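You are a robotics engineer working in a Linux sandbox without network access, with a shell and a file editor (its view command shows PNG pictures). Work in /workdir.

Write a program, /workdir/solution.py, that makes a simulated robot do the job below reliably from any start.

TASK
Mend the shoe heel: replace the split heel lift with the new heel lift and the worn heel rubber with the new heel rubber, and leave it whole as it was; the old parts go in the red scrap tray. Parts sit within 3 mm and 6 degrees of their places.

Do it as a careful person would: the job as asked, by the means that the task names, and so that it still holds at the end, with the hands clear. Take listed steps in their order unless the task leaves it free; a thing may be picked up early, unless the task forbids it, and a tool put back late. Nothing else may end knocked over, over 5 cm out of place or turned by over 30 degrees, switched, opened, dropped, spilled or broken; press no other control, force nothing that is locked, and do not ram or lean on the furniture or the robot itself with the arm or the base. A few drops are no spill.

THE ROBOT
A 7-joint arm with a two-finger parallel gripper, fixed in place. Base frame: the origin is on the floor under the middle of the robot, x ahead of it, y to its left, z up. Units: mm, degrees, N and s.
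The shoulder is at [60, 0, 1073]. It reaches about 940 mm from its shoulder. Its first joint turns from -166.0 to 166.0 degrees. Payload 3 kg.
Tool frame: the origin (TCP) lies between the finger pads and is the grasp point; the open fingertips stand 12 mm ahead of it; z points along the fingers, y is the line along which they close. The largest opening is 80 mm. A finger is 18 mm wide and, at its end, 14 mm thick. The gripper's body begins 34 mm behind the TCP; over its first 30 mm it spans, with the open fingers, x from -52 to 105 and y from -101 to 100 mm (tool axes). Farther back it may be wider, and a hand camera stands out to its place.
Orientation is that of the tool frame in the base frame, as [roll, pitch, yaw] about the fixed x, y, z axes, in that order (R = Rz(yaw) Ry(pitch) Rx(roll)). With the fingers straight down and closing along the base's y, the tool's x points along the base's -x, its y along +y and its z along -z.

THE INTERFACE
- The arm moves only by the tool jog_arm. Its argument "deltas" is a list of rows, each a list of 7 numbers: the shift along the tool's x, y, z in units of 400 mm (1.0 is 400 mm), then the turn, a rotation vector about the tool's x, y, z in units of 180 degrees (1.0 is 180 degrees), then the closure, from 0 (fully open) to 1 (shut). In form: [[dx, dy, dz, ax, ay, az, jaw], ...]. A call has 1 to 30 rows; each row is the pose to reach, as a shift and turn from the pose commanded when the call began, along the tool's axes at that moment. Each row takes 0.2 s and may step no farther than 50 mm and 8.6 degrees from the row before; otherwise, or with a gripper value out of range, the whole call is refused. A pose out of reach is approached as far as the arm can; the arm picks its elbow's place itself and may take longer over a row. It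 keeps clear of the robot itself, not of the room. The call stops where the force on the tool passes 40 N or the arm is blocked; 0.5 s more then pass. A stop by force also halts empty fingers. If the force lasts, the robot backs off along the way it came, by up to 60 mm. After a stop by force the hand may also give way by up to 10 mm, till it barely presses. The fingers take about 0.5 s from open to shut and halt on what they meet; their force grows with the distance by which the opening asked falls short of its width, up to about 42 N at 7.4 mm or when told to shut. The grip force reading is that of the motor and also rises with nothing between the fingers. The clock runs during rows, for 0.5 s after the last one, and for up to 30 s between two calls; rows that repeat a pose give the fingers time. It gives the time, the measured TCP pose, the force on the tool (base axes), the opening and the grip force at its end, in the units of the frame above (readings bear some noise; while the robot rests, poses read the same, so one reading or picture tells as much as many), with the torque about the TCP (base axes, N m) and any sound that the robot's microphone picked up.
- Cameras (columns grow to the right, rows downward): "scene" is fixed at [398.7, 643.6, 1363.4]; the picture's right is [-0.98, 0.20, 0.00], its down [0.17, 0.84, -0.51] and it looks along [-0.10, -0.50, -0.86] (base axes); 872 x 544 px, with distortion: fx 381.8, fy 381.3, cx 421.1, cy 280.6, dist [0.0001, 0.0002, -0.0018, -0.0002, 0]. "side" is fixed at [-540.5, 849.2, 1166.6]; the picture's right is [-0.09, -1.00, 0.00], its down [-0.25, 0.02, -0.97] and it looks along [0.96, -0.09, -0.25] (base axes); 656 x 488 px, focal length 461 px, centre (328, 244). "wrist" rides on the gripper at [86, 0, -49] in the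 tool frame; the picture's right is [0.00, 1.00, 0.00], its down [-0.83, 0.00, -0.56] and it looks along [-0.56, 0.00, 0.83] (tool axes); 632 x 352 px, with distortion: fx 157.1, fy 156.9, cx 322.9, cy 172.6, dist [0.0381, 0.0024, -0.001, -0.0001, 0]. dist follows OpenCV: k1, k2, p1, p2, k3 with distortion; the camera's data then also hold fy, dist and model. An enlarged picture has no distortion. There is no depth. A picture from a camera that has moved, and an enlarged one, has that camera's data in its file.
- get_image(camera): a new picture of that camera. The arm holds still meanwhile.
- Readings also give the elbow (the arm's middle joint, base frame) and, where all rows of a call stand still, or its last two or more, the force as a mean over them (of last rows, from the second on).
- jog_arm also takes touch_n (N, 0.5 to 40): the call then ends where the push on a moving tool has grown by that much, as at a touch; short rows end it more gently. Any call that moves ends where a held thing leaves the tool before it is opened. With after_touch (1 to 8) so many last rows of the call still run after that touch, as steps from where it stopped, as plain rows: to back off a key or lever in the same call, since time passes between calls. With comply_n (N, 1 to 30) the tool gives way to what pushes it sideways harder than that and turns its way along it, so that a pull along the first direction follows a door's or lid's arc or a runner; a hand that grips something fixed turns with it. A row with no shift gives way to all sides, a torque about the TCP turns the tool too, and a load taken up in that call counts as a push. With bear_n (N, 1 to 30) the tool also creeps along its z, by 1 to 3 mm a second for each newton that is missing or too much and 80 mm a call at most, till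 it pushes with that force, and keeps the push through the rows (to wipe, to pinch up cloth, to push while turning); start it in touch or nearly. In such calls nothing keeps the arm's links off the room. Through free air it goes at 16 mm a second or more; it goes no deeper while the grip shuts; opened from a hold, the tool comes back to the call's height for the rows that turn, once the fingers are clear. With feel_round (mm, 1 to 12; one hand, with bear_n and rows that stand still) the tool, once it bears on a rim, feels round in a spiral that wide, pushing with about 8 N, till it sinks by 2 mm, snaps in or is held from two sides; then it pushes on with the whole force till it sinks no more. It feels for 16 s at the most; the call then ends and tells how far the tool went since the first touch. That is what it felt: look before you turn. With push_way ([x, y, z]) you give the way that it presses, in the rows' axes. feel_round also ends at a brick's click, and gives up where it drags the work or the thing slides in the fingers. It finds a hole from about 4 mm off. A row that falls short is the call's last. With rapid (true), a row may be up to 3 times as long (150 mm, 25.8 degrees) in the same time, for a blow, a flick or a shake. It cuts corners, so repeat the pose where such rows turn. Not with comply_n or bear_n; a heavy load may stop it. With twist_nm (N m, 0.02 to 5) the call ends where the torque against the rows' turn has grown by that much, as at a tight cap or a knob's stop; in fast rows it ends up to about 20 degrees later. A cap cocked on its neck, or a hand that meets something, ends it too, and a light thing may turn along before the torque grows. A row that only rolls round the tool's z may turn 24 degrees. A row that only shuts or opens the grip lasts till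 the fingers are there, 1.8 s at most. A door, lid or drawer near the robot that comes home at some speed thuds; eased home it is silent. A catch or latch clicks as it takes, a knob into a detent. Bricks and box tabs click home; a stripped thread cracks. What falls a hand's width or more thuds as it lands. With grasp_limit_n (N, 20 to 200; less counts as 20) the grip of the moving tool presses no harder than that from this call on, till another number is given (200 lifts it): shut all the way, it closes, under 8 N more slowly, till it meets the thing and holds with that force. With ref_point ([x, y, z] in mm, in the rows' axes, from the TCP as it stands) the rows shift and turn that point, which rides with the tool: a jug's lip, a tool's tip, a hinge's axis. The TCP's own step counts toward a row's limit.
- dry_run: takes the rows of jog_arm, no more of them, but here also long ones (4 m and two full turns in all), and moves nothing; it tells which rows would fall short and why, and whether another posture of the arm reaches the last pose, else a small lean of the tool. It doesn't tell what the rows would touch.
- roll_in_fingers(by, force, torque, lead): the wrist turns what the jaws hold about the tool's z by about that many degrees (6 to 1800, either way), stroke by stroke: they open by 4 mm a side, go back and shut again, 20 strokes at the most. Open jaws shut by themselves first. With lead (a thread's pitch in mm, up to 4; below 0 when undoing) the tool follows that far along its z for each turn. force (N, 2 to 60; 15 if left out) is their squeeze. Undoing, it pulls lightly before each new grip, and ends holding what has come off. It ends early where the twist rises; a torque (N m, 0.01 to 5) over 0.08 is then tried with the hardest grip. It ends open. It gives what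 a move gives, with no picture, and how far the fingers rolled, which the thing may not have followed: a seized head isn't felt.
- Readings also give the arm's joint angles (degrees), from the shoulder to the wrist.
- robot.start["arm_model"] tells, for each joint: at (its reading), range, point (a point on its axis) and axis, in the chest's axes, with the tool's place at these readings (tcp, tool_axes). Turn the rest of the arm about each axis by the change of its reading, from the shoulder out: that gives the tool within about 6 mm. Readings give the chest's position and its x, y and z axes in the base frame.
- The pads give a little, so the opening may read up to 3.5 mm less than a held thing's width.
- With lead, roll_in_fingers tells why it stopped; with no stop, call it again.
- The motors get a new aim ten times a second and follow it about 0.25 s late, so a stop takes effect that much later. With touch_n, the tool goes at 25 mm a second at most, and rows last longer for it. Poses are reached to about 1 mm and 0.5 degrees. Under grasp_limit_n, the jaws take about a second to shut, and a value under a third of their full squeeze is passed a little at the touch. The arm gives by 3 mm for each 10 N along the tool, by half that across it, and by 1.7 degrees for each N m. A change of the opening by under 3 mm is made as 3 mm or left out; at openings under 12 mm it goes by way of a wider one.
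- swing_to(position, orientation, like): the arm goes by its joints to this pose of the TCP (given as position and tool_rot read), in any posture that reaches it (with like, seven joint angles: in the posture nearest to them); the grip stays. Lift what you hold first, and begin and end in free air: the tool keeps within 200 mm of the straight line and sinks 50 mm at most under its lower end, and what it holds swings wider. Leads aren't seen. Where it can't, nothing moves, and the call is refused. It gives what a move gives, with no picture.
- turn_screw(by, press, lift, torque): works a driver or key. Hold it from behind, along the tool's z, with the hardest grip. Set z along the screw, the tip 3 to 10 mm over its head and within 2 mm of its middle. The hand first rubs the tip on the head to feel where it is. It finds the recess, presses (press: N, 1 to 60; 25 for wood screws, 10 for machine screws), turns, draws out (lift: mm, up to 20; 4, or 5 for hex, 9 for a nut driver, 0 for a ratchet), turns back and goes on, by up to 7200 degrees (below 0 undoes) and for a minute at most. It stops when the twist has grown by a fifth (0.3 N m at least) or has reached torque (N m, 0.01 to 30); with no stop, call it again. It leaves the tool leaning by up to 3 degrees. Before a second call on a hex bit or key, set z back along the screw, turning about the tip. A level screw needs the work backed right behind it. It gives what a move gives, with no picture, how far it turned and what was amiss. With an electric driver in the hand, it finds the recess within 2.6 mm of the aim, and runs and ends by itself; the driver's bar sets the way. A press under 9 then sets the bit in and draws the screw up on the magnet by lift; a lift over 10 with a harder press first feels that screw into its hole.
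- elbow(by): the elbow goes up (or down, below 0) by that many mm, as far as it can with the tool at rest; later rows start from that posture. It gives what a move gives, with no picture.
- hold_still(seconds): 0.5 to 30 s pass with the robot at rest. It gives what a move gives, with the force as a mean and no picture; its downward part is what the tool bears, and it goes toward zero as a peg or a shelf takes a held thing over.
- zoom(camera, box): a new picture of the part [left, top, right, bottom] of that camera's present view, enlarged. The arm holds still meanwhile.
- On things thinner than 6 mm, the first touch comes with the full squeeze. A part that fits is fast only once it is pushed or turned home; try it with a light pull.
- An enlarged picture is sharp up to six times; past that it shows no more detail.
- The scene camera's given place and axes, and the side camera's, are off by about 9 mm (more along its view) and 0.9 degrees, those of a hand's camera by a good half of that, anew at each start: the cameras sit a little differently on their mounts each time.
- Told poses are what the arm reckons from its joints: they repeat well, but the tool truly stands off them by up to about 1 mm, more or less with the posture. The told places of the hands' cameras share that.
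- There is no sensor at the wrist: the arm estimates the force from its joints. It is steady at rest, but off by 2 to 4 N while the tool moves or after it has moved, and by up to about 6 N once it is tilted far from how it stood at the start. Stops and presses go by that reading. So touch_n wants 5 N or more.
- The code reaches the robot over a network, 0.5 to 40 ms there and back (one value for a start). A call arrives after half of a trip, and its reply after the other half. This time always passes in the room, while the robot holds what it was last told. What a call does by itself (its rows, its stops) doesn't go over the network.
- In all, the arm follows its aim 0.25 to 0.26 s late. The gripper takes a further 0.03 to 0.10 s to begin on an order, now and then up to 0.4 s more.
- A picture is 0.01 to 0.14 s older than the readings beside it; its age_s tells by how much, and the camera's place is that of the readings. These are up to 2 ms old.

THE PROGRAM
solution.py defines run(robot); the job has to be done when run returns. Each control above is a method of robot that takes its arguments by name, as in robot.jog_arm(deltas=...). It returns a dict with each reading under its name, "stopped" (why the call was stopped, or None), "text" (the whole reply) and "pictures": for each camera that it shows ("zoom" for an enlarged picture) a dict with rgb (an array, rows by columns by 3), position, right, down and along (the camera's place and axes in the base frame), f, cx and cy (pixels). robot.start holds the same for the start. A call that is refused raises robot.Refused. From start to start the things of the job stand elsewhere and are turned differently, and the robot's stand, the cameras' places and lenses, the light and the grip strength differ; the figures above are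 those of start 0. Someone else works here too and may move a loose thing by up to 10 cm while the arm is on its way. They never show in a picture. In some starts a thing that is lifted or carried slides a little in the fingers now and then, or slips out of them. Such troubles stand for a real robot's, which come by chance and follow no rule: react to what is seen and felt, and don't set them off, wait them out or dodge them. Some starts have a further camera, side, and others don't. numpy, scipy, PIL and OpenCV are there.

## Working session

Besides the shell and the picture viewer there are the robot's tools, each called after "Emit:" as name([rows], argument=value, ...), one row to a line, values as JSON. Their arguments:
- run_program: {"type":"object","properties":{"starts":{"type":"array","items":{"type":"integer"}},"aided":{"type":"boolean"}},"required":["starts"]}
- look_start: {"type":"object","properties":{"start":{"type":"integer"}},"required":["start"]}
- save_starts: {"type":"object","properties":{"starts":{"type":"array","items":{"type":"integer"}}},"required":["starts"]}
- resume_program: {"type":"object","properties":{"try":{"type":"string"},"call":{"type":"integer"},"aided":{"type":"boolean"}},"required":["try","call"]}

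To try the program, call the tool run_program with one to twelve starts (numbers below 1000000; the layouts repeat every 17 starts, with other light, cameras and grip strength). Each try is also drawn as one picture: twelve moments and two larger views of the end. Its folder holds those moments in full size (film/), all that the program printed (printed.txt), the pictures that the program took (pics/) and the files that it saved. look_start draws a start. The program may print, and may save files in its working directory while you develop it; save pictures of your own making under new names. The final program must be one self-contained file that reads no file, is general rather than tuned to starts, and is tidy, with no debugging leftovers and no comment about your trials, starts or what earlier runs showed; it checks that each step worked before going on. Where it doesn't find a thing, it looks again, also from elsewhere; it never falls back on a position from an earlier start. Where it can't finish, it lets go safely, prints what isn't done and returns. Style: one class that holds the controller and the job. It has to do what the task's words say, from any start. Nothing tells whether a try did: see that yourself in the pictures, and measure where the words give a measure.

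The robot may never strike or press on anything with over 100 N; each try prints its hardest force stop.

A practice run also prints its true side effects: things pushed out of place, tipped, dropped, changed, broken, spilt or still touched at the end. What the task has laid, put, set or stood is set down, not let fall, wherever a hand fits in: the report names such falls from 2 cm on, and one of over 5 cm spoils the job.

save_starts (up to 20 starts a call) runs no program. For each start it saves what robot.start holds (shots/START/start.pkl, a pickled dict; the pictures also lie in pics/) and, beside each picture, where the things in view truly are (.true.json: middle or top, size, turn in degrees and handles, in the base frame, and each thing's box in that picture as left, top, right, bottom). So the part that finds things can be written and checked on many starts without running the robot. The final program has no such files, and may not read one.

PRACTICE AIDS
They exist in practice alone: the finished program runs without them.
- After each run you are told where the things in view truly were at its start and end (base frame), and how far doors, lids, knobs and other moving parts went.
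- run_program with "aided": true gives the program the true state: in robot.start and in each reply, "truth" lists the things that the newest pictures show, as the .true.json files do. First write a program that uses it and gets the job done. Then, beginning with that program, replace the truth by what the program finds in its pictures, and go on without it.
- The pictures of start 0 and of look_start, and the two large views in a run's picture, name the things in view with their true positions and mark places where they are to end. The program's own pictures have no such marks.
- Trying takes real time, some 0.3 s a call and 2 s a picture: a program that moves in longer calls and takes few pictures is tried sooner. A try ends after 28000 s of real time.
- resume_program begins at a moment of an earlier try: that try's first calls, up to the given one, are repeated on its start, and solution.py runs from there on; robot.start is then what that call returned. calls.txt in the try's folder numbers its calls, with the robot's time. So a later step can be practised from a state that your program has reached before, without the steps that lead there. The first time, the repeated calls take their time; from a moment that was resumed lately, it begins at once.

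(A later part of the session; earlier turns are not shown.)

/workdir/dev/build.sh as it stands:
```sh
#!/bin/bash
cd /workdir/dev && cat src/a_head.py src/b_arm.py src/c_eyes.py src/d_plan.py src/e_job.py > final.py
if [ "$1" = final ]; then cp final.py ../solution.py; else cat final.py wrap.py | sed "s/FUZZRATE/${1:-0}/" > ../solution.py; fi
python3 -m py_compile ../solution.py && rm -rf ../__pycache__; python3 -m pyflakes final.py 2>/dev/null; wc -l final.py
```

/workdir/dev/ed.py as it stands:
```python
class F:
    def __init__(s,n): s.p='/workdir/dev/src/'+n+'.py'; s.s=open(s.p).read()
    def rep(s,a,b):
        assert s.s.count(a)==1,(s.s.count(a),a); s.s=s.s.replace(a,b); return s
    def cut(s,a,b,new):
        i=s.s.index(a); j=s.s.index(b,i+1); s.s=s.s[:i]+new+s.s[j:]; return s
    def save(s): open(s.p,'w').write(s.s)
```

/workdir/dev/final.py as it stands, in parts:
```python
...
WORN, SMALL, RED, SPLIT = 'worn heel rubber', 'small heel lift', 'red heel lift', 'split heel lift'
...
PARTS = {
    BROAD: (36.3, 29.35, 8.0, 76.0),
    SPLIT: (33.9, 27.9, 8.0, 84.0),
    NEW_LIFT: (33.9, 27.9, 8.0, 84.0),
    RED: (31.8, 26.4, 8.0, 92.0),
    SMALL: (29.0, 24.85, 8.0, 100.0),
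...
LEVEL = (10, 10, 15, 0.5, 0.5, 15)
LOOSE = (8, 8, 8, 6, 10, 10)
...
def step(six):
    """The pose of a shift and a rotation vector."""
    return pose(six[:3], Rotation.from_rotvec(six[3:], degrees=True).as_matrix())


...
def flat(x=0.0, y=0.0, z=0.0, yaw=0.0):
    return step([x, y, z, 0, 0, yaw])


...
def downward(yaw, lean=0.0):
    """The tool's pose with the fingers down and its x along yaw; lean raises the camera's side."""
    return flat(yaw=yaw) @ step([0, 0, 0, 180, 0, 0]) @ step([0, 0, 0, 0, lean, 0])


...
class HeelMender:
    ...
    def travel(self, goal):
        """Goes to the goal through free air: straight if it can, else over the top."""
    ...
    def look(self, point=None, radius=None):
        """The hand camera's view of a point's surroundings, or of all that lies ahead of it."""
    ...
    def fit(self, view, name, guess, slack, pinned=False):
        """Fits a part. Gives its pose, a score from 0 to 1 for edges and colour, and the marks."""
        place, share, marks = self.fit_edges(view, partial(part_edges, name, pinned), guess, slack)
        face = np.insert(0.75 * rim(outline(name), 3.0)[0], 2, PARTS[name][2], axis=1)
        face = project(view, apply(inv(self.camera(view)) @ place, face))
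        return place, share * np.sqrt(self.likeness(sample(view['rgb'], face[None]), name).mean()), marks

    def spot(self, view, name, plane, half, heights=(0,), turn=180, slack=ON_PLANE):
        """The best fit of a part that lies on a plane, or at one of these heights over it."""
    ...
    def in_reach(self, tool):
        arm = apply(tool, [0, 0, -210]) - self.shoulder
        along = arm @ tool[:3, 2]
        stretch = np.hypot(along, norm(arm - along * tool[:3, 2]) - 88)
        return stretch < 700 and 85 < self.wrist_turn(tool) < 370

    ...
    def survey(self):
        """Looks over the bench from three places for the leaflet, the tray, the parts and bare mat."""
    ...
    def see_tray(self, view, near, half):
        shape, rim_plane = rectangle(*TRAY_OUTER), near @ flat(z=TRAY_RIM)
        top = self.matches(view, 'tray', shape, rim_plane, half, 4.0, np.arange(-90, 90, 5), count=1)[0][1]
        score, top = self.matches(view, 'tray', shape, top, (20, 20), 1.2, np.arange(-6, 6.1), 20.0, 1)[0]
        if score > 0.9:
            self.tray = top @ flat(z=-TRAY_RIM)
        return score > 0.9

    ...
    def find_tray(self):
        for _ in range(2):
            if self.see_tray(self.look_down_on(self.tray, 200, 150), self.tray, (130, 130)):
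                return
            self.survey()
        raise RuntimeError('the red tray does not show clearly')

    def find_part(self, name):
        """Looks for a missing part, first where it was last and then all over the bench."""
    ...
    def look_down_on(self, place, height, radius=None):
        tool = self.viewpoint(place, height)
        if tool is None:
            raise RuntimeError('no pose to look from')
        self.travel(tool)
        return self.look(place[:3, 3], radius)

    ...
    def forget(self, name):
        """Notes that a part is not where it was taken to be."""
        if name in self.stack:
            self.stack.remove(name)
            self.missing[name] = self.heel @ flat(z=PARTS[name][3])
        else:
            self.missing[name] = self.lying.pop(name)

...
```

```bash
cd /workdir/dev; cat > t17.py <<'EOF'
import re,glob,numpy as np
P=r'\((\S+) (\S+) (\S+) y(\S+) p(\S+) r(\S+)\)'
rows=[]
for d in sorted(glob.glob('../runs/01[0-9]*/log.txt')):
    L=open(d).read().split('\n')
    for i,l in enumerate(L):
        if 'CHECK_LOAD' in l:
            fits=[];truth=''
            for m in L[i+1:i+14]:
                if 'truth' in m: truth=m.strip()[:70]
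                g=re.search(r'(fit|spot) v\d+ (\D+) '+P+r' -> \['+P+r' (\S+)\]',m)
                if g: fits.append((g.group(2),np.array(g.groups()[2:8],float),np.array(g.groups()[8:14],float),float(g.group(15))))
                if ' load ' in m or '#' in m: break
            if not fits: continue
            b=max(fits,key=lambda f:f[3]);f=fits[0]
            rows.append((f[3],b[3],abs(b[2]-f[2]).max()))
            if abs(b[2]-f[2]).max()>1.2 and f[3]>0.4: print(d[8:19],f[0],f[3],b[3],'guess',f[1],'first',f[2],'best',b[2],truth)
r=np.array(rows);print(len(r),np.percentile(r[:,1],[0,1,5,25,50,75]))
EOF
python3 t17.py
```

```text
010_start14 red heel lift 0.69 0.94 guess [-1.00e-01  5.00e-01  1.24e+02 -1.00e-01 -1.00e-01  1.00e-01] first [  0.3   1.  121.9  -1.4   1.9   1.2] best [ 2.000e-01  6.000e-01  1.213e+02 -1.000e-01  2.700e+00 -1.000e-01] truth red lift (-2.2 0.5 125.9 y0.1 p0.0 r0.0)tilt3
010_start9/ split heel lift 0.63 0.93 guess [ 3.052e+02 -6.670e+01  7.420e+01 -4.460e+01  1.000e-01 -3.000e-01] first [305.8 -67.   72.5 -46.3   2.6   1.8] best [305.5 -67.2  72.1 -44.8   3.1   0.4] truth split lift (301.9 -62.8 74.9 y-45.1 p0.0 r0.0)tilt3
011_start11 worn heel rubber 0.74 0.76 guess [ 3.055e+02  1.500e+00  7.410e+01 -4.470e+01 -0.000e+00 -3.000e-01] first [305.    1.8  73.7 -45.2   0.   -0.5] best [303.3   4.6  71.6 -44.4  -1.4  -0.5] truth worn rubber (305.2 2.8 79.2 y-45.0 p0.0 r0.0)
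011_start11 new heel lift 0.63 0.98 guess [-6.00e-01  4.00e-01  1.24e+02  2.00e-01  0.00e+00  1.00e-01] first [ -0.3   0.7 121.5  -1.3   2.9   0.9] best [-3.000e-01  4.000e-01  1.209e+02  1.000e-01  4.000e+00 -1.000e-01] truth new lift (-3.9 0.8 125.2 y-0.0 p0.0 r0.0)tilt4
011_start11 new heel lift 0.6 0.99 guess [-2.848e+02 -1.002e+02  7.120e+01  1.000e-01 -0.000e+00  0.000e+00] first [-284.8 -101.    70.6    2.8   -0.3   -1.9] best [-2.849e+02 -1.002e+02  6.900e+01  1.000e-01  2.800e+00  2.000e-01] truth new lift (-288.9 -100.2 73.2 y-0.0 p0.0 r0.0)tilt3
011_start9/ new heel rubber 0.51 0.85 guess [-2.000e-01 -1.000e-01  1.238e+02 -2.000e-01  1.000e-01 -2.000e-01] first [  1.1  -1.3 123.4   2.9  -3.5  -3.9] best [ 1.100e+00 -1.000e-01  1.211e+02 -2.000e-01  2.200e+00 -2.000e-01] truth new rubber (-0.1 0.6 125.0 y-0.0 p0.0 r0.0)tilt2
012_start12 small heel lift 0.46 0.49 guess [-2.697e+02  5.000e+00  6.970e+01 -1.000e-01  0.000e+00 -1.000e-01] first [-269.7    5.    69.7   -0.     0.    -0. ] best [-290.3    0.5   64.7   14.5   24.9   -7. ] truth small lift (-271.1 5.7 74.0 y0.1 p0.0 r0.0)
012_start19 new heel lift 0.49 0.97 guess [-2.845e+02  6.580e+01  7.040e+01  0.000e+00  0.000e+00 -2.000e-01] first [-284.8   66.4   68.9   -1.1   -1.2   -2.1] best [-284.7   64.8   65.6    0.     0.     0.4] truth new lift (-288.5 65.6 70.1 y0.3 p0.0 r0.0)
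013_start10 worn heel rubber 0.69 0.71 guess [ 3.055e+02 -6.870e+01  4.630e+01 -4.490e+01  1.000e-01  0.000e+00] first [ 3.056e+02 -6.900e+01  4.630e+01 -4.520e+01  1.000e-01 -2.000e-01] best [302.6 -67.8  44.1 -45.4  -1.8   0.7] truth worn rubber (305.2 -68.2 50.9 y-45.1 p0.0 r0.0)
013_start10 split heel lift 0.45 0.89 guess [ 3.05e+02  2.00e-01  4.60e+01  4.47e+01  0.00e+00 -3.00e-01] first [305.8   1.2  45.1  44.9  -1.7  -0.7] best [ 3.06e+02  1.50e+00  4.36e+01  4.49e+01  1.60e+00 -2.00e-01] truth broad lift (-5.1 0.7 79.9 y-0.1 p0.0 r0.0) split lift (302.5 -1.
013_start10 new heel rubber 0.51 0.91 guess [-7.000e-01  2.000e-01  1.237e+02 -0.000e+00  3.000e-01  1.000e-01] first [ -0.5   0.3 122.3  -0.3  -3.6   0.2] best [ 1.000e-01  2.000e-01  1.202e+02 -2.000e-01  3.000e+00  1.000e-01] truth new rubber (-0.9 0.7 124.9 y-0.1 p0.0 r0.0)tilt3
013_start12 new heel rubber 0.71 0.89 guess [-7.460e+01 -1.121e+02  4.080e+01 -5.740e+01  2.000e-01  1.000e-01] first [ -73.7 -112.    41.2  -57.6    0.5    0.2] best [-7.190e+01 -1.139e+02  4.320e+01 -5.760e+01  2.400e+00  1.000e-01] truth new rubber (-73.5 -111.1 46.0 y-57.1 p0.0 r0.0)tilt1
287 [0.49   0.5944 0.653  0.81   0.89   0.95  ]
```

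```bash
cd /workdir/dev; cat > /tmp/e3.py <<'EOF'
import sys; sys.path.insert(0,'/workdir/dev')
from ed import F
F('e_job').cut("""        place, score, _ = self.fit(view, name, tool @ self.load, LOOSE)
""","    def forget(self",'''        best, score, _ = self.fit(view, name, tool @ self.load, LOOSE)
        score += 0.12  # The known pose stands unless another one fits clearly better.
        for tilt in (0, 12, -12, 25, -25, 40, -40, 55, -55):
            plane = tool @ flat(z=9) @ step([0, 0, 0, 0, tilt, 0]) @ flat(z=-9) @ self.load
            other, other_score, _ = self.spot(view, name, plane, (18, 12), (-5, 0, 5), 30, LOOSE)
            if other_score > score:
                best, score = other, other_score
            if score > 0.77:
                break
        if score > 0.55:
            self.load = inv(tool) @ best
        return score > 0.55

''').cut("    def find_tray(self):","    def find_part(self",'''    def find_tray(self):
        """Measures where the tray stands; gives the view of it."""
        for _ in range(2):
            view = self.look_down_on(self.tray, 190, 140)
            if self.see_tray(view, self.tray, (130, 130)):
                return view
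            self.survey()
        raise RuntimeError('the red tray does not show clearly')

''').rep("""        view = self.look_down_on(self.tray, 130, 110)
        self.see_tray(view, self.tray, (130, 130))
""","""        view = self.find_tray()
""").cut("""        worn, sightings = self.heel @ flat(z=PARTS[WORN][3]), []""","        if len(sightings) < 4:",'''        worn, sightings = self.heel @ flat(z=PARTS[WORN][3]), []
        seen = worn
        for yaw, back, height in ((-90, 0, 190), (-45, 40, 175), (0, 0, 165), (45, 0, 170), (0, 45, 165)):
            tool = self.heel @ flat(z=height, yaw=yaw) @ flat(-back) @ downward(0)
            if self.in_reach(tool):
                self.travel(tool)
                view = self.look(seen[:3, 3], 58)
                place, score, marks = self.spot(view, WORN, seen, (35, 35), range(-24, 25, 6), 0, LEVEL)
                if score > 0.7:
                    seen = place
                    sightings.append((view, marks))
''').save()
EOF
python3 /tmp/e3.py; ./build.sh 0.006
```

```text
1239 final.py
```

Emit:
run_program(starts=[23,4,35,37,40,41], aided=true)

```text
start 23: the program ran to its end; ended at 435 s after 278 calls; force stops 0; side effects: none; picture: runs/014_start23/film.png
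truly, at the start (base frame, mm): broad heel lift middle [340.0, 498.0, 820.0], turned -45.0 degrees; new heel lift middle [236.0, 460.0, 744.0], turned 175.0 degrees; red heel lift middle [342.0, 497.0, 836.0], turned -45.0 degrees; small heel lift middle [343.0, 496.0, 844.0], turned -45.0 degrees; new heel rubber middle [203.0, 676.0, 744.0], turned -164.0 degrees; split heel lift middle [341.0, 498.0, 828.0], turned -45.0 degrees; worn heel rubber middle [344.0, 495.0, 853.0], turned -45.0 degrees; red scrap tray top [536.0, 253.0, 744.0], turned -45.0 degrees; red scrap tray middle [536.0, 253.0, 754.0], turned -45.0 degrees; heel leaflet middle [544.0, 590.0, 873.0], turned -50.0 degrees
truly, at the end (base frame, mm): broad heel lift middle [340.0, 499.0, 820.0], turned -45.0 degrees; new heel lift middle [341.0, 497.0, 828.0], turned -45.0 degrees; red heel lift middle [342.0, 496.0, 836.0], turned -45.0 degrees; small heel lift middle [343.0, 496.0, 844.0], turned -45.0 degrees; new heel rubber middle [344.0, 495.0, 853.0], turned -45.0 degrees; split heel lift middle [556.0, 280.0, 748.0], turned 0.0 degrees; worn heel rubber middle [512.0, 232.0, 748.0], turned -90.0 degrees; red scrap tray top [536.0, 254.0, 744.0], turned -45.0 degrees; heel leaflet middle [544.0, 590.0, 873.0], turned -50.0 degrees; red scrap tray middle [536.0, 254.0, 754.0], turned -45.0 degrees
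Trouble: the worn heel rubber is not in the fingers.
Trouble: the red heel lift is not in the fingers.
Trouble: the red heel lift is not in the fingers.
Trouble: the new heel rubber is not in the fingers.
The heel is mended and the old parts are in the tray.

start 4: the program ran to its end; ended at 243 s after 113 calls; force stops 0; side effects: none; picture: runs/014_start4/film.png
truly, at the start (base frame, mm): broad heel lift middle [376.0, 534.0, 820.0], turned -45.0 degrees; new heel lift middle [225.0, 547.0, 744.0], turned -49.0 degrees; red heel lift middle [377.0, 532.0, 836.0], turned -45.0 degrees; small heel lift middle [378.0, 531.0, 844.0], turned -45.0 degrees; new heel rubber middle [315.0, 610.0, 744.0], turned -109.0 degrees; split heel lift middle [376.0, 533.0, 828.0], turned -45.0 degrees; worn heel rubber middle [379.0, 530.0, 853.0], turned -45.0 degrees; red scrap tray top [571.0, 288.0, 744.0], turned -45.0 degrees
truly, at the end (base frame, mm): broad heel lift middle [376.0, 534.0, 820.0], turned -45.0 degrees; new heel lift middle [225.0, 547.0, 744.0], turned -49.0 degrees; red heel lift middle [253.0, 598.0, 748.0], turned -46.0 degrees; small heel lift middle [212.0, 662.0, 744.0], turned -45.0 degrees; new heel rubber middle [315.0, 610.0, 744.0], turned -109.0 degrees; split heel lift middle [376.0, 533.0, 828.0], turned -45.0 degrees; worn heel rubber middle [545.0, 262.0, 748.0], turned 0.0 degrees; red scrap tray top [572.0, 286.0, 744.0], turned -45.0 degrees; heel leaflet middle [505.0, 685.0, 873.0], turned -42.0 degrees
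Trouble: the red heel lift is not in the fingers.
Trouble: the hand cannot get at the red heel lift.
Trouble: the hand cannot get at the red heel lift.
Trouble: the hand cannot get at the red heel lift.
Trouble: the hand cannot get at the red heel lift.
Trouble: the hand cannot get at the red heel lift.
Not done: set aside the red heel lift; scrap the split heel lift; put on the new heel lift; lay out the new heel rubber; put back the red heel lift; put back the small heel lift; put on the new heel rubber; press the rubber home; check the worn heel rubber; check the split heel lift; check the new heel rubber

start 35: the program ran to its end; ended at 385 s after 243 calls; force stops 0; side effects: none; picture: runs/014_start35/film.png
truly, at the start (base frame, mm): broad heel lift middle [411.0, 569.0, 820.0], turned -45.0 degrees; new heel lift middle [328.0, 661.0, 744.0], turned -66.0 degrees; red heel lift middle [413.0, 568.0, 836.0], turned -45.0 degrees; small heel lift middle [413.0, 567.0, 844.0], turned -45.0 degrees; new heel rubber middle [318.0, 538.0, 744.0], turned 171.0 degrees; split heel lift middle [412.0, 568.0, 828.0], turned -45.0 degrees; worn heel rubber middle [414.0, 566.0, 853.0], turned -45.0 degrees; red scrap tray top [607.0, 324.0, 744.0], turned -45.0 degrees
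truly, at the end (base frame, mm): broad heel lift middle [411.0, 570.0, 820.0], turned -45.0 degrees; new heel lift middle [412.0, 568.0, 828.0], turned -45.0 degrees; red heel lift middle [413.0, 567.0, 836.0], turned -45.0 degrees; small heel lift middle [413.0, 567.0, 844.0], turned -45.0 degrees; new heel rubber middle [414.0, 566.0, 853.0], turned -45.0 degrees; split heel lift middle [626.0, 348.0, 748.0], turned 0.0 degrees; worn heel rubber middle [583.0, 302.0, 748.0], turned -90.0 degrees; red scrap tray top [607.0, 324.0, 744.0], turned -45.0 degrees; heel leaflet middle [526.0, 743.0, 873.0], turned -43.0 degrees; red scrap tray middle [607.0, 324.0, 754.0], turned -45.0 degrees
Trouble: the small heel lift is not in the fingers.
The heel is mended and the old parts are in the tray.

start 37: the program ran to its end; ended at 510 s after 300 calls; force stops 2, the hardest at 40 N; side effects: none; picture: runs/014_start37/film.png
truly, at the start (base frame, mm): broad heel lift middle [340.0, 499.0, 820.0], turned -45.0 degrees; new heel lift middle [337.0, 378.0, 744.0], turned -87.0 degrees; red heel lift middle [342.0, 497.0, 836.0], turned -45.0 degrees; small heel lift middle [343.0, 496.0, 844.0], turned -45.0 degrees; new heel rubber middle [235.0, 555.0, 744.0], turned 85.0 degrees; split heel lift middle [341.0, 498.0, 828.0], turned -45.0 degrees; worn heel rubber middle [344.0, 495.0, 853.0], turned -45.0 degrees; red scrap tray top [536.0, 253.0, 744.0], turned -45.0 degrees
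truly, at the end (base frame, mm): broad heel lift middle [341.0, 499.0, 820.0], turned -45.0 degrees; new heel lift middle [341.0, 498.0, 828.0], turned -45.0 degrees; red heel lift middle [342.0, 497.0, 836.0], turned -45.0 degrees; small heel lift middle [343.0, 496.0, 844.0], turned -45.0 degrees; new heel rubber middle [344.0, 495.0, 853.0], turned -45.0 degrees; split heel lift middle [554.0, 278.0, 748.0], turned -75.0 degrees; worn heel rubber middle [513.0, 232.0, 748.0], turned -90.0 degrees; heel leaflet middle [500.0, 657.0, 873.0], turned -44.0 degrees; red scrap tray middle [538.0, 253.0, 754.0], turned -45.0 degrees
Trouble: the split heel lift is not in the fingers.
Trouble: the red heel lift is not in the fingers.
The heel is mended and the old parts are in the tray.

start 40: the program ran to its end; ended at 624 s after 346 calls; force stops 2, the hardest at 40 N; side effects: none; picture: runs/014_start40/film.png
truly, at the start (base frame, mm): broad heel lift middle [340.0, 499.0, 820.0], turned -45.0 degrees; new heel lift middle [236.0, 460.0, 744.0], turned 175.0 degrees; red heel lift middle [342.0, 497.0, 836.0], turned -45.0 degrees; small heel lift middle [343.0, 496.0, 844.0], turned -45.0 degrees; new heel rubber middle [202.0, 676.0, 744.0], turned -164.0 degrees; split heel lift middle [341.0, 498.0, 828.0], turned -45.0 degrees; worn heel rubber middle [344.0, 495.0, 853.0], turned -45.0 degrees; red scrap tray top [536.0, 253.0, 744.0], turned -45.0 degrees
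truly, at the end (base frame, mm): broad heel lift middle [340.0, 498.0, 820.0], turned -45.0 degrees; new heel lift middle [341.0, 497.0, 828.0], turned -45.0 degrees; red heel lift middle [342.0, 497.0, 836.0], turned -45.0 degrees; small heel lift middle [343.0, 496.0, 844.0], turned -45.0 degrees; new heel rubber middle [344.0, 495.0, 853.0], turned -45.0 degrees; split heel lift middle [557.0, 281.0, 748.0], turned -90.0 degrees; worn heel rubber middle [497.0, 225.0, 748.0], turned 0.0 degrees; heel leaflet middle [543.0, 590.0, 873.0], turned -50.0 degrees; red scrap tray middle [536.0, 253.0, 754.0], turned -45.0 degrees
Trouble: the worn heel rubber is not in the fingers.
Trouble: the hand cannot get at the worn heel rubber.
Trouble: the hand cannot get at the worn heel rubber.
Trouble: the worn heel rubber is not in the fingers.
Trouble: the small heel lift is not in the fingers.
The heel is mended and the old parts are in the tray.

start 41: the program ran to its end; ended at 3448 s after 1466 calls; force stops 0; side effects: heel rubber worn was dropped, not set down; picture: runs/014_start41/film.png
truly, at the start (base frame, mm): broad heel lift middle [411.0, 640.0, 820.0], turned -45.0 degrees; new heel lift middle [144.0, 761.0, 744.0], turned -119.0 degrees; red heel lift middle [413.0, 638.0, 836.0], turned -45.0 degrees; small heel lift middle [414.0, 637.0, 844.0], turned -45.0 degrees; new heel rubber middle [275.0, 678.0, 744.0], turned -94.0 degrees; split heel lift middle [412.0, 639.0, 828.0], turned -45.0 degrees; worn heel rubber middle [414.0, 636.0, 853.0], turned -45.0 degrees; red scrap tray top [607.0, 394.0, 744.0], turned -45.0 degrees
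truly, at the end (base frame, mm): broad heel lift middle [411.0, 640.0, 820.0], turned -45.0 degrees; new heel lift middle [412.0, 639.0, 828.0], turned -45.0 degrees; red heel lift middle [413.0, 638.0, 836.0], turned -45.0 degrees; small heel lift middle [413.0, 637.0, 844.0], turned -45.0 degrees; new heel rubber middle [414.0, 636.0, 853.0], turned -45.0 degrees; split heel lift middle [625.0, 418.0, 748.0], turned 0.0 degrees; worn heel rubber middle [378.0, 588.0, 751.0], turned -123.0 degrees; red scrap tray top [607.0, 391.0, 744.0], turned -45.0 degrees; heel leaflet middle [509.0, 795.0, 873.0], turned -46.0 degrees; red scrap tray middle [607.0, 391.0, 754.0], turned -45.0 degrees
Trouble: the worn heel rubber is not in the fingers.
Trouble: the worn heel rubber could not be picked up.
Trouble: the worn heel rubber could not be picked up.
Trouble: the worn heel rubber could not be picked up.
Trouble: the worn heel rubber could not be picked up.
Trouble: the worn heel rubber could not be picked up.
Trouble: the split heel lift is not in the fingers.
Trouble: the new heel lift is not in the fingers.
Trouble: the new heel lift is not in the fingers.
Trouble: the worn heel rubber could not be picked up.
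Trouble: the worn heel rubber could not be picked up.
Trouble: the worn heel rubber could not be picked up.
Trouble: the worn heel rubber could not be picked up.
Trouble: the worn heel rubber is not in sight.
Trouble: the worn heel rubber could not be picked up.
Not done: scrap the worn heel rubber; check the worn heel rubber
```

```bash
cd /workdir/dev; f(){ grep -v "^ *spot v.* y.*p-\?[1-5][0-9]\.[0-9] r.*->" $1; }; f ../runs/014_start4/log.txt | awk '/PARK red/{f=1} f' | head -48 | cut -c1-190; echo; f ../runs/014_start41/log.txt | awk '/SCRAP worn/{f=1} f' | head -80 | cut -c1-190
```

```text
PARK red heel lift
 PULL_OFF red heel lift
    #71 t128 n8 (-41.6 -0.4 165.0 y-0.1 p-0.1 r0.3) F [0.1, 0.6, 0.6] w 63.2 g 0.1 
    truth small lift (-212.6 -25.1 4.4 y0.0 p0.0 r0.0)
  uppermost v18 [split heel lift red heel lift] -> [red heel lift (0.0 -0.3 91.9 y-0.0 p0.4 r0.1)] 0.2s
    #73 t130 n3 (-41.7 -0.4 165.0 y0.0 p-0.0 r0.3) F [0.0, 0.7, 0.6] w 69.0 g 0.0 
    #74 t130 n2 (-0.8 -0.3 165.2 y0.0 p-0.1 r0.3) F [-0.2, 0.4, 0.3] w 69.0 g 0.0 
    #75 t132 n5 (-0.9 0.2 119.7 y0.0 p-0.1 r-0.1) F [0.2, 0.1, 2.2] w 69.0 g 0.0 
    #76 t134 n7 t=10.0 (-0.0 -0.6 105.8 y0.0 p-0.1 r-0.1) F [0.2, 0.6, 1.0] w 69.0 g 0.1 
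    #77 t136 n3 (-0.4 -0.4 105.8 y0.0 p-0.1 r-0.1) F [1.3, -0.1, 1.8] w 51.9 g 37.2 
    #78 t137 n4 (-0.1 -0.5 113.6 y0.0 p-0.1 r-0.1) F [1.2, 2.0, -0.3] w 51.9 g 36.9 
    #79 t139 n7 (-0.1 -0.8 146.2 y0.0 p-0.1 r-0.1) F [-0.3, 0.9, -0.4] w 51.9 g 37.1 
 plan_parking  -> (-285.0 -100.0 0.0 y0.0 p0.0 r0.0) 0.3s
   #80 t141 n8 (-216.5 -63.2 145.8 y-0.3 p0.5 r-0.1) F [1.1, 0.9, 1.7] w 61.6 g 0.0 heard: thud FUZZ DROP
 !! the red heel lift is not in the fingers
BACK_OFF 
   #81 t143 n3 (-216.6 -63.4 145.8 y-0.3 p-0.1 r-0.1) F [0.6, 0.8, 1.1] w 75.7 g 0.1 
   #82 t144 n2 (-216.9 -63.6 165.4 y-0.2 p0.4 r-0.1) F [0.6, 0.2, 0.8] w 75.7 g 0.0 
   #83 t145 n3 (-216.8 -63.5 165.4 y-0.3 p0.4 r-0.1) F [0.7, 0.2, 0.8] w 80.0 g 0.0 
PARK red heel lift
 FIND_PART red heel lift
    #84 t146 n4 (-272.0 -62.8 189.8 y0.1 p-0.1 r0.0) F [0.0, 0.4, 1.2] w 80.0 g 0.0 
    truth red lift (-138.4 -41.3 8.4 y-1.0 p0.0 r0.0)tilt9
  spot v19 red heel lift (-216.5 -63.2 0.0 y0.0 p0.0 r0.0) -> [(-136.6 -45.1 -0.0 y-63.8 p-0.0 r0.0) 0.31] 0.9s
    #86 t149 n4 (-305.2 -29.9 190.0 y0.1 p-0.0 r0.2) F [0.0, -0.7, 0.3] w 80.0 g 0.1 
  spot v20 red heel lift (-250.0 -30.0 0.0 y0.0 p0.0 r0.0) -> [(-209.4 -26.2 -0.0 y0.2 p-0.0 r-0.0) 0.00] 0.7s
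    #88 t151 n7 (-165.2 -49.9 189.7 y0.1 p-0.1 r0.2) F [-1.1, 1.3, 0.1] w 80.0 g 0.0 
  spot v21 red heel lift (-110.0 -50.0 0.0 y0.0 p0.0 r0.0) -> [(-136.2 -41.2 -0.0 y1.0 p0.0 r0.0) 0.65] 1.0s
 PICK_UP red heel lift
  plan_grasp red heel lift (-136.2 -41.2 -0.0 y1.0 p0.0 r0.0) -> None 0.1s
  DRAG_OUT red heel lift
   plan_drag red heel lift (-136.2 -41.2 -0.0 y1.0 p0.0 r0.0) 5 -> None 5.2s
   plan_drag red heel lift (-136.2 -41.2 -0.0 y1.0 p0.0 r0.0) 2 -> None 7.1s
   !! the hand cannot get at the red heel lift
  !! the hand cannot get at the red heel lift
 !! the hand cannot get at the red heel lift
BACK_OFF 
   #90 t166 n3 (-165.3 -49.8 189.8 y0.1 p-0.1 r0.2) F [-1.2, 1.2, 0.2] w 80.0 g 0.1 
   #91 t167 n2 (-165.4 -50.0 199.7 y0.1 p-0.1 r0.2) F [-0.1, 0.6, -0.5] w 80.0 g 0.1 
   #92 t168 n3 (-165.3 -50.0 199.6 y0.1 p-0.1 r0.2) F [-0.2, 0.7, -0.4] w 80.0 g 0.0 
PARK red heel lift
 FIND_PART red heel lift
    #93 t169 n3 (-190.7 -41.2 190.0 y0.1 p-0.1 r0.2) F [-1.0, 0.9, 0.2] w 80.0 g 0.1 
  spot v22 red heel lift (-136.2 -41.2 0.0 y0.0 p0.0 r0.0) -> [(-134.6 -41.4 0.0 y-0.0 p0.0 r0.0) 0.79] 0.9s
 PICK_UP red heel lift
  plan_grasp red heel lift (-134.6 -41.4 0.0 y-0.0 p0.0 r0.0) -> None 0.1s
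  DRAG_OUT red heel lift
   plan_drag red heel lift (-134.6 -41.4 0.0 y-0.0 p0.0 r0.0) 5 -> None 5.4s

SCRAP worn heel rubber
 FIND_TRAY 
    #30 t56 n14 (249.7 -33.1 189.9 y-0.0 p-0.0 r-0.2) F [0.5, -0.3, 0.7] w 80.0 g 0.2 
  matches v11 tray [[55.0, -85.0], [55. -> [[1.86 (305.2 -33.2 28.0 y-0.0 p0.0 r0.0)]] 0.1s
  matches v11 tray [[55.0, -85.0], [55. -> [[1.84 (305.2 -34.4 28.0 y-0.0 p0.0 r0.0)]] 0.1s
 PULL_OFF worn heel rubber
    #32 t59 n11 (-41.8 0.0 164.7 y-0.1 p0.0 r-0.2) F [1.6, -1.0, 0.4] w 80.0 g 0.1 
  uppermost v12 [small heel lift worn heel rubber] -> [worn heel rubber (0.4 -0.1 108.2 y-0.1 p0.3 r0.1)] 0.1s
    #34 t60 n3 (-41.9 0.1 164.9 y-0.1 p0.0 r-0.2) F [1.5, -1.2, 0.4] w 63.0 g 0.1 
    #35 t61 n2 (1.2 -0.4 165.1 y-0.0 p-0.1 r-0.2) F [-1.1, -0.2, -0.2] w 63.0 g 0.1 
    #36 t62 n3 (2.4 0.0 136.1 y-0.0 p-0.0 r-0.2) F [-1.0, -1.2, 0.5] w 63.0 g 0.0 
    #37 t64 n8 t=10.0 (1.7 -0.5 121.5 y-0.0 p0.1 r0.3) F [2.1, -0.8, 0.8] w 63.0 g 0.0 
    #38 t65 n3 (1.7 -0.2 121.5 y-0.0 p0.1 r0.3) F [2.1, -0.7, 0.7] w 46.2 g 39.5 
    #39 t67 n5 (1.7 -0.2 121.5 y-0.0 p0.1 r0.3) F [4.8, 4.9, -15.0] w 46.2 g 40.1 
    #40 t69 n6 (1.9 -0.4 155.0 y-0.0 p-0.0 r0.1) F [0.3, -1.4, 0.2] w 46.2 g 39.7 heard: pop
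   #41 t72 n12 (2.1 -110.8 154.9 y-83.3 p-0.3 r-0.0) F [1.9, 0.2, 0.8] w 56.3 g 0.1 heard: thud FUZZ DROP
 !! the worn heel rubber is not in the fingers
BACK_OFF 
   #42 t73 n3 (2.2 -110.9 154.9 y-83.3 p-0.3 r-0.0) F [1.4, 0.3, 0.4] w 70.2 g 0.2 
   #43 t74 n2 (1.4 -110.0 164.2 y-83.3 p-0.3 r-0.0) F [-0.4, -1.1, -0.2] w 70.2 g 0.0 
   #44 t75 n3 (1.4 -110.0 164.2 y-83.3 p-0.3 r-0.0) F [-0.3, -0.9, -0.4] w 80.0 g 0.0 
SCRAP worn heel rubber
 FIND_PART worn heel rubber
    #45 t78 n14 (-53.0 -111.3 190.1 y0.1 p-0.1 r-0.1) F [-0.2, -0.5, -0.2] w 80.0 g 0.0 
    truth worn rubber (9.5 -61.5 10.5 y-71.0 p0.0 r0.0)tilt12
  spot v13 worn heel rubber (2.1 -110.8 0.0 y-0.0 p0.0 r0.0) -> [(9.1 -61.5 8.0 y-72.1 p-0.1 r0.0) 0.76] 0.9s
 FIND_TRAY 
    #47 t82 n11 (250.3 -34.0 189.5 y-0.0 p-0.1 r-0.0) F [-0.9, -1.2, 1.2] w 80.0 g 0.1 
  matches v14 tray [[55.0, -85.0], [55. -> [[1.86 (305.2 -34.4 28.0 y-0.0 p0.0 r0.0)]] 0.1s
  matches v14 tray [[55.0, -85.0], [55. -> [[1.85 (305.2 -34.4 28.0 y-0.0 p0.0 r0.0)]] 0.1s
 PICK_UP worn heel rubber
  plan_grasp worn heel rubber (9.1 -61.5 8.0 y-72.1 p-0.1 r0.0) -> None 0.1s
  DRAG_OUT worn heel rubber
   plan_drag worn heel rubber (9.1 -61.5 8.0 y-72.1 p-0.1 r0.0) 5 -> [(-48.4 -85.2 32.2 y107.9 p25.1 r0.0) (-117.7 -125.2 32.2 y107.9 p25.1 r0.0)] 1.4s
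     #49 t85 n3 (250.0 -34.0 189.6 y-0.0 p-0.1 r-0.1) F [-0.9, -1.1, 1.1] w 80.0 g 0.0 
     #50 t89 n20 (-48.9 -84.8 172.5 y108.1 p24.9 r0.2) F [0.2, -1.4, 0.1] w 80.0 g 0.0 
     #51 t91 n6 (-48.4 -85.2 101.8 y108.1 p24.9 r0.2) F [0.0, -1.7, 0.1] w 80.0 g 0.1 
     #52 t94 n13 t=10.0 (-48.2 -85.1 39.8 y108.0 p24.9 r0.1) F [-0.1, -0.6, 1.7] w 80.0 g 0.1 
     #53 t97 n12 t=10.0 (-49.3 -85.3 28.2 y108.1 p24.9 r0.2) F [0.8, -1.0, 1.2] w 80.0 g 0.1 
     #54 t102 n20 (-117.9 -125.5 28.6 y108.0 p24.9 r0.2) F [1.4, -1.2, 0.4] w 80.0 g 0.0 
     #55 t104 n7 (-116.9 -124.8 98.7 y107.8 p25.4 r-0.3) F [-0.8, -0.1, -1.3] w 80.0 g 0.1 
 FIND_PART worn heel rubber
    #56 t108 n20 (-115.3 -101.4 190.2 y-0.2 p-0.2 r0.1) F [1.0, -0.4, 0.3] w 80.0 g 0.2 
  spot v15 worn heel rubber (-60.2 -101.5 0.0 y-0.0 p0.0 r0.0) -> [(9.5 -61.2 8.0 y-71.7 p-0.0 r-0.0) 0.38] 1.0s
    #58 t111 n5 (-165.2 -49.9 190.1 y-0.1 p-0.1 r0.1) F [-0.2, -1.4, 0.8] w 80.0 g 0.0 
  spot v16 worn heel rubber (-110.0 -50.0 0.0 y-0.0 p0.0 r0.0) -> [(-109.2 -200.4 8.0 y-0.6 p0.0 r-0.0) 0.45] 1.0s
    #60 t114 n8 (5.6 -100.7 190.0 y-0.1 p-0.1 r-0.1) F [0.1, -0.9, -0.3] w 80.0 g 0.1 
  spot v17 worn heel rubber (60.0 -100.0 0.0 y-0.0 p0.0 r0.0) -> [(9.4 -61.1 8.0 y-72.0 p-0.1 r0.0) 0.69] 0.9s
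 PICK_UP worn heel rubber
  plan_grasp worn heel rubber (9.4 -61.1 8.0 y-72.0 p-0.1 r0.0) -> None 0.1s
  DRAG_OUT worn heel rubber
   plan_drag worn heel rubber (9.4 -61.1 8.0 y-72.0 p-0.1 r0.0) 5 -> [(-48.1 -84.9 32.2 y108.0 p25.1 r0.0) (-117.4 -124.9 32.2 y108.0 p25.1 r0.0)] 1.3s
     #62 t117 n3 (5.5 -100.7 189.9 y-0.1 p-0.1 r-0.1) F [0.1, -1.0, -0.2] w 80.0 g 0.1 
     #63 t122 n20 (-48.2 -84.4 102.0 y108.0 p25.0 r0.3) F [0.1, -2.1, -0.7] w 80.0 g 0.0 
     #64 t125 n13 t=10.0 (-48.4 -84.9 40.0 y108.0 p25.0 r0.3) F [0.9, -1.2, -0.7] w 80.0 g 0.1 
     #65 t128 n12 t=10.0 (-47.3 -84.7 28.8 y107.9 p25.1 r-0.1) F [0.7, -0.9, 0.8] w 80.0 g 0.1 
     #66 t132 n20 (-114.3 -122.8 28.5 y107.9 p25.1 r-0.1) F [0.9, 0.1, 0.1] w 80.0 g 0.0 
     #67 t133 n1 (-116.8 -125.0 27.9 y107.9 p25.1 r-0.1) F [1.0, -0.1, -0.1] w 80.0 g 0.0 
     #68 t135 n8 (-117.1 -125.4 97.8 y107.9 p25.1 r-0.1) F [-1.1, 0.1, -0.6] w 80.0 g 0.0 
 FIND_PART worn heel rubber
    #69 t140 n20 (-114.8 -101.2 190.2 y-0.0 p-0.0 r0.1) F [0.5, 0.4, -0.2] w 80.0 g 0.0 
    truth worn rubber (9.5 -61.5 10.5 y-72.0 p0.0 r0.0)tilt12
  spot v18 worn heel rubber (-59.9 -101.1 0.0 y-0.0 p0.0 r0.0) -> [(9.1 -61.3 8.0 y-71.4 p-0.0 r-0.0) 0.41] 1.1s
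    #71 t142 n5 (-164.7 -50.5 190.4 y-0.0 p-0.0 r0.1) F [0.7, 0.2, -1.0] w 80.0 g 0.1 
  spot v19 worn heel rubber (-110.0 -50.0 0.0 y-0.0 p0.0 r0.0) -> [(-109.0 -200.5 8.0 y-0.2 p0.0 r-0.0) 0.44] 1.0s
    #73 t145 n8 (5.2 -100.3 190.6 y-0.0 p-0.0 r0.1) F [-0.1, 0.0, 0.0] w 80.0 g 0.1 
  spot v20 worn heel rubber (60.0 -100.0 0.0 y-0.0 p0.0 r0.0) -> [(9.0 -61.6 8.0 y-72.6 p-0.0 r0.0) 0.68] 0.9s
 PICK_UP worn heel rubber
  plan_grasp worn heel rubber (9.0 -61.6 8.0 y-72.6 p-0.0 r0.0) -> None 0.1s
  DRAG_OUT worn heel rubber
   plan_drag worn heel rubber (9.0 -61.6 8.0 y-72.6 p-0.0 r0.0) 5 -> [(-48.7 -84.9 32.2 y107.4 p25.0 r0.0) (-117.9 -124.9 32.2 y107.4 p25.0 r0.0)] 1.5s
     #75 t149 n3 (5.1 -100.2 190.6 y-0.0 p-0.0 r0.1) F [-0.1, 0.0, 0.0] w 80.0 g 0.1 
     #76 t153 n20 (-48.7 -84.7 102.0 y107.3 p25.1 r-0.1) F [0.6, 0.3, -0.2] w 80.0 g 0.0 
     #77 t156 n13 t=10.0 (-49.4 -84.3 40.6 y107.3 p25.1 r-0.1) F [0.0, -0.7, 0.5] w 80.0 g 0.1 
     #78 t160 n13 t=10.0 (-48.5 -84.3 28.7 y107.3 p25.1 r-0.0) F [0.4, -1.3, -0.2] w 80.0 g 0.0 
     #79 t164 n20 (-114.5 -122.7 27.8 y107.3 p25.1 r-0.1) F [0.1, -0.2, -0.5] w 80.0 g 0.1 
     #80 t165 n1 (-117.4 -124.8 27.8 y107.3 p25.1 r-0.1) F [0.4, -0.2, -0.8] w 80.0 g 0.1 
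     #81 t167 n8 (-118.3 -125.9 97.5 y107.8 p25.1 r-0.1) F [-0.1, -1.6, -0.1] w 80.0 g 0.1 
 FIND_PART worn heel rubber
    #82 t172 n20 (-115.7 -101.5 189.9 y-0.0 p0.0 r-0.0) F [0.5, -2.2, 0.2] w 80.0 g 0.0 
```

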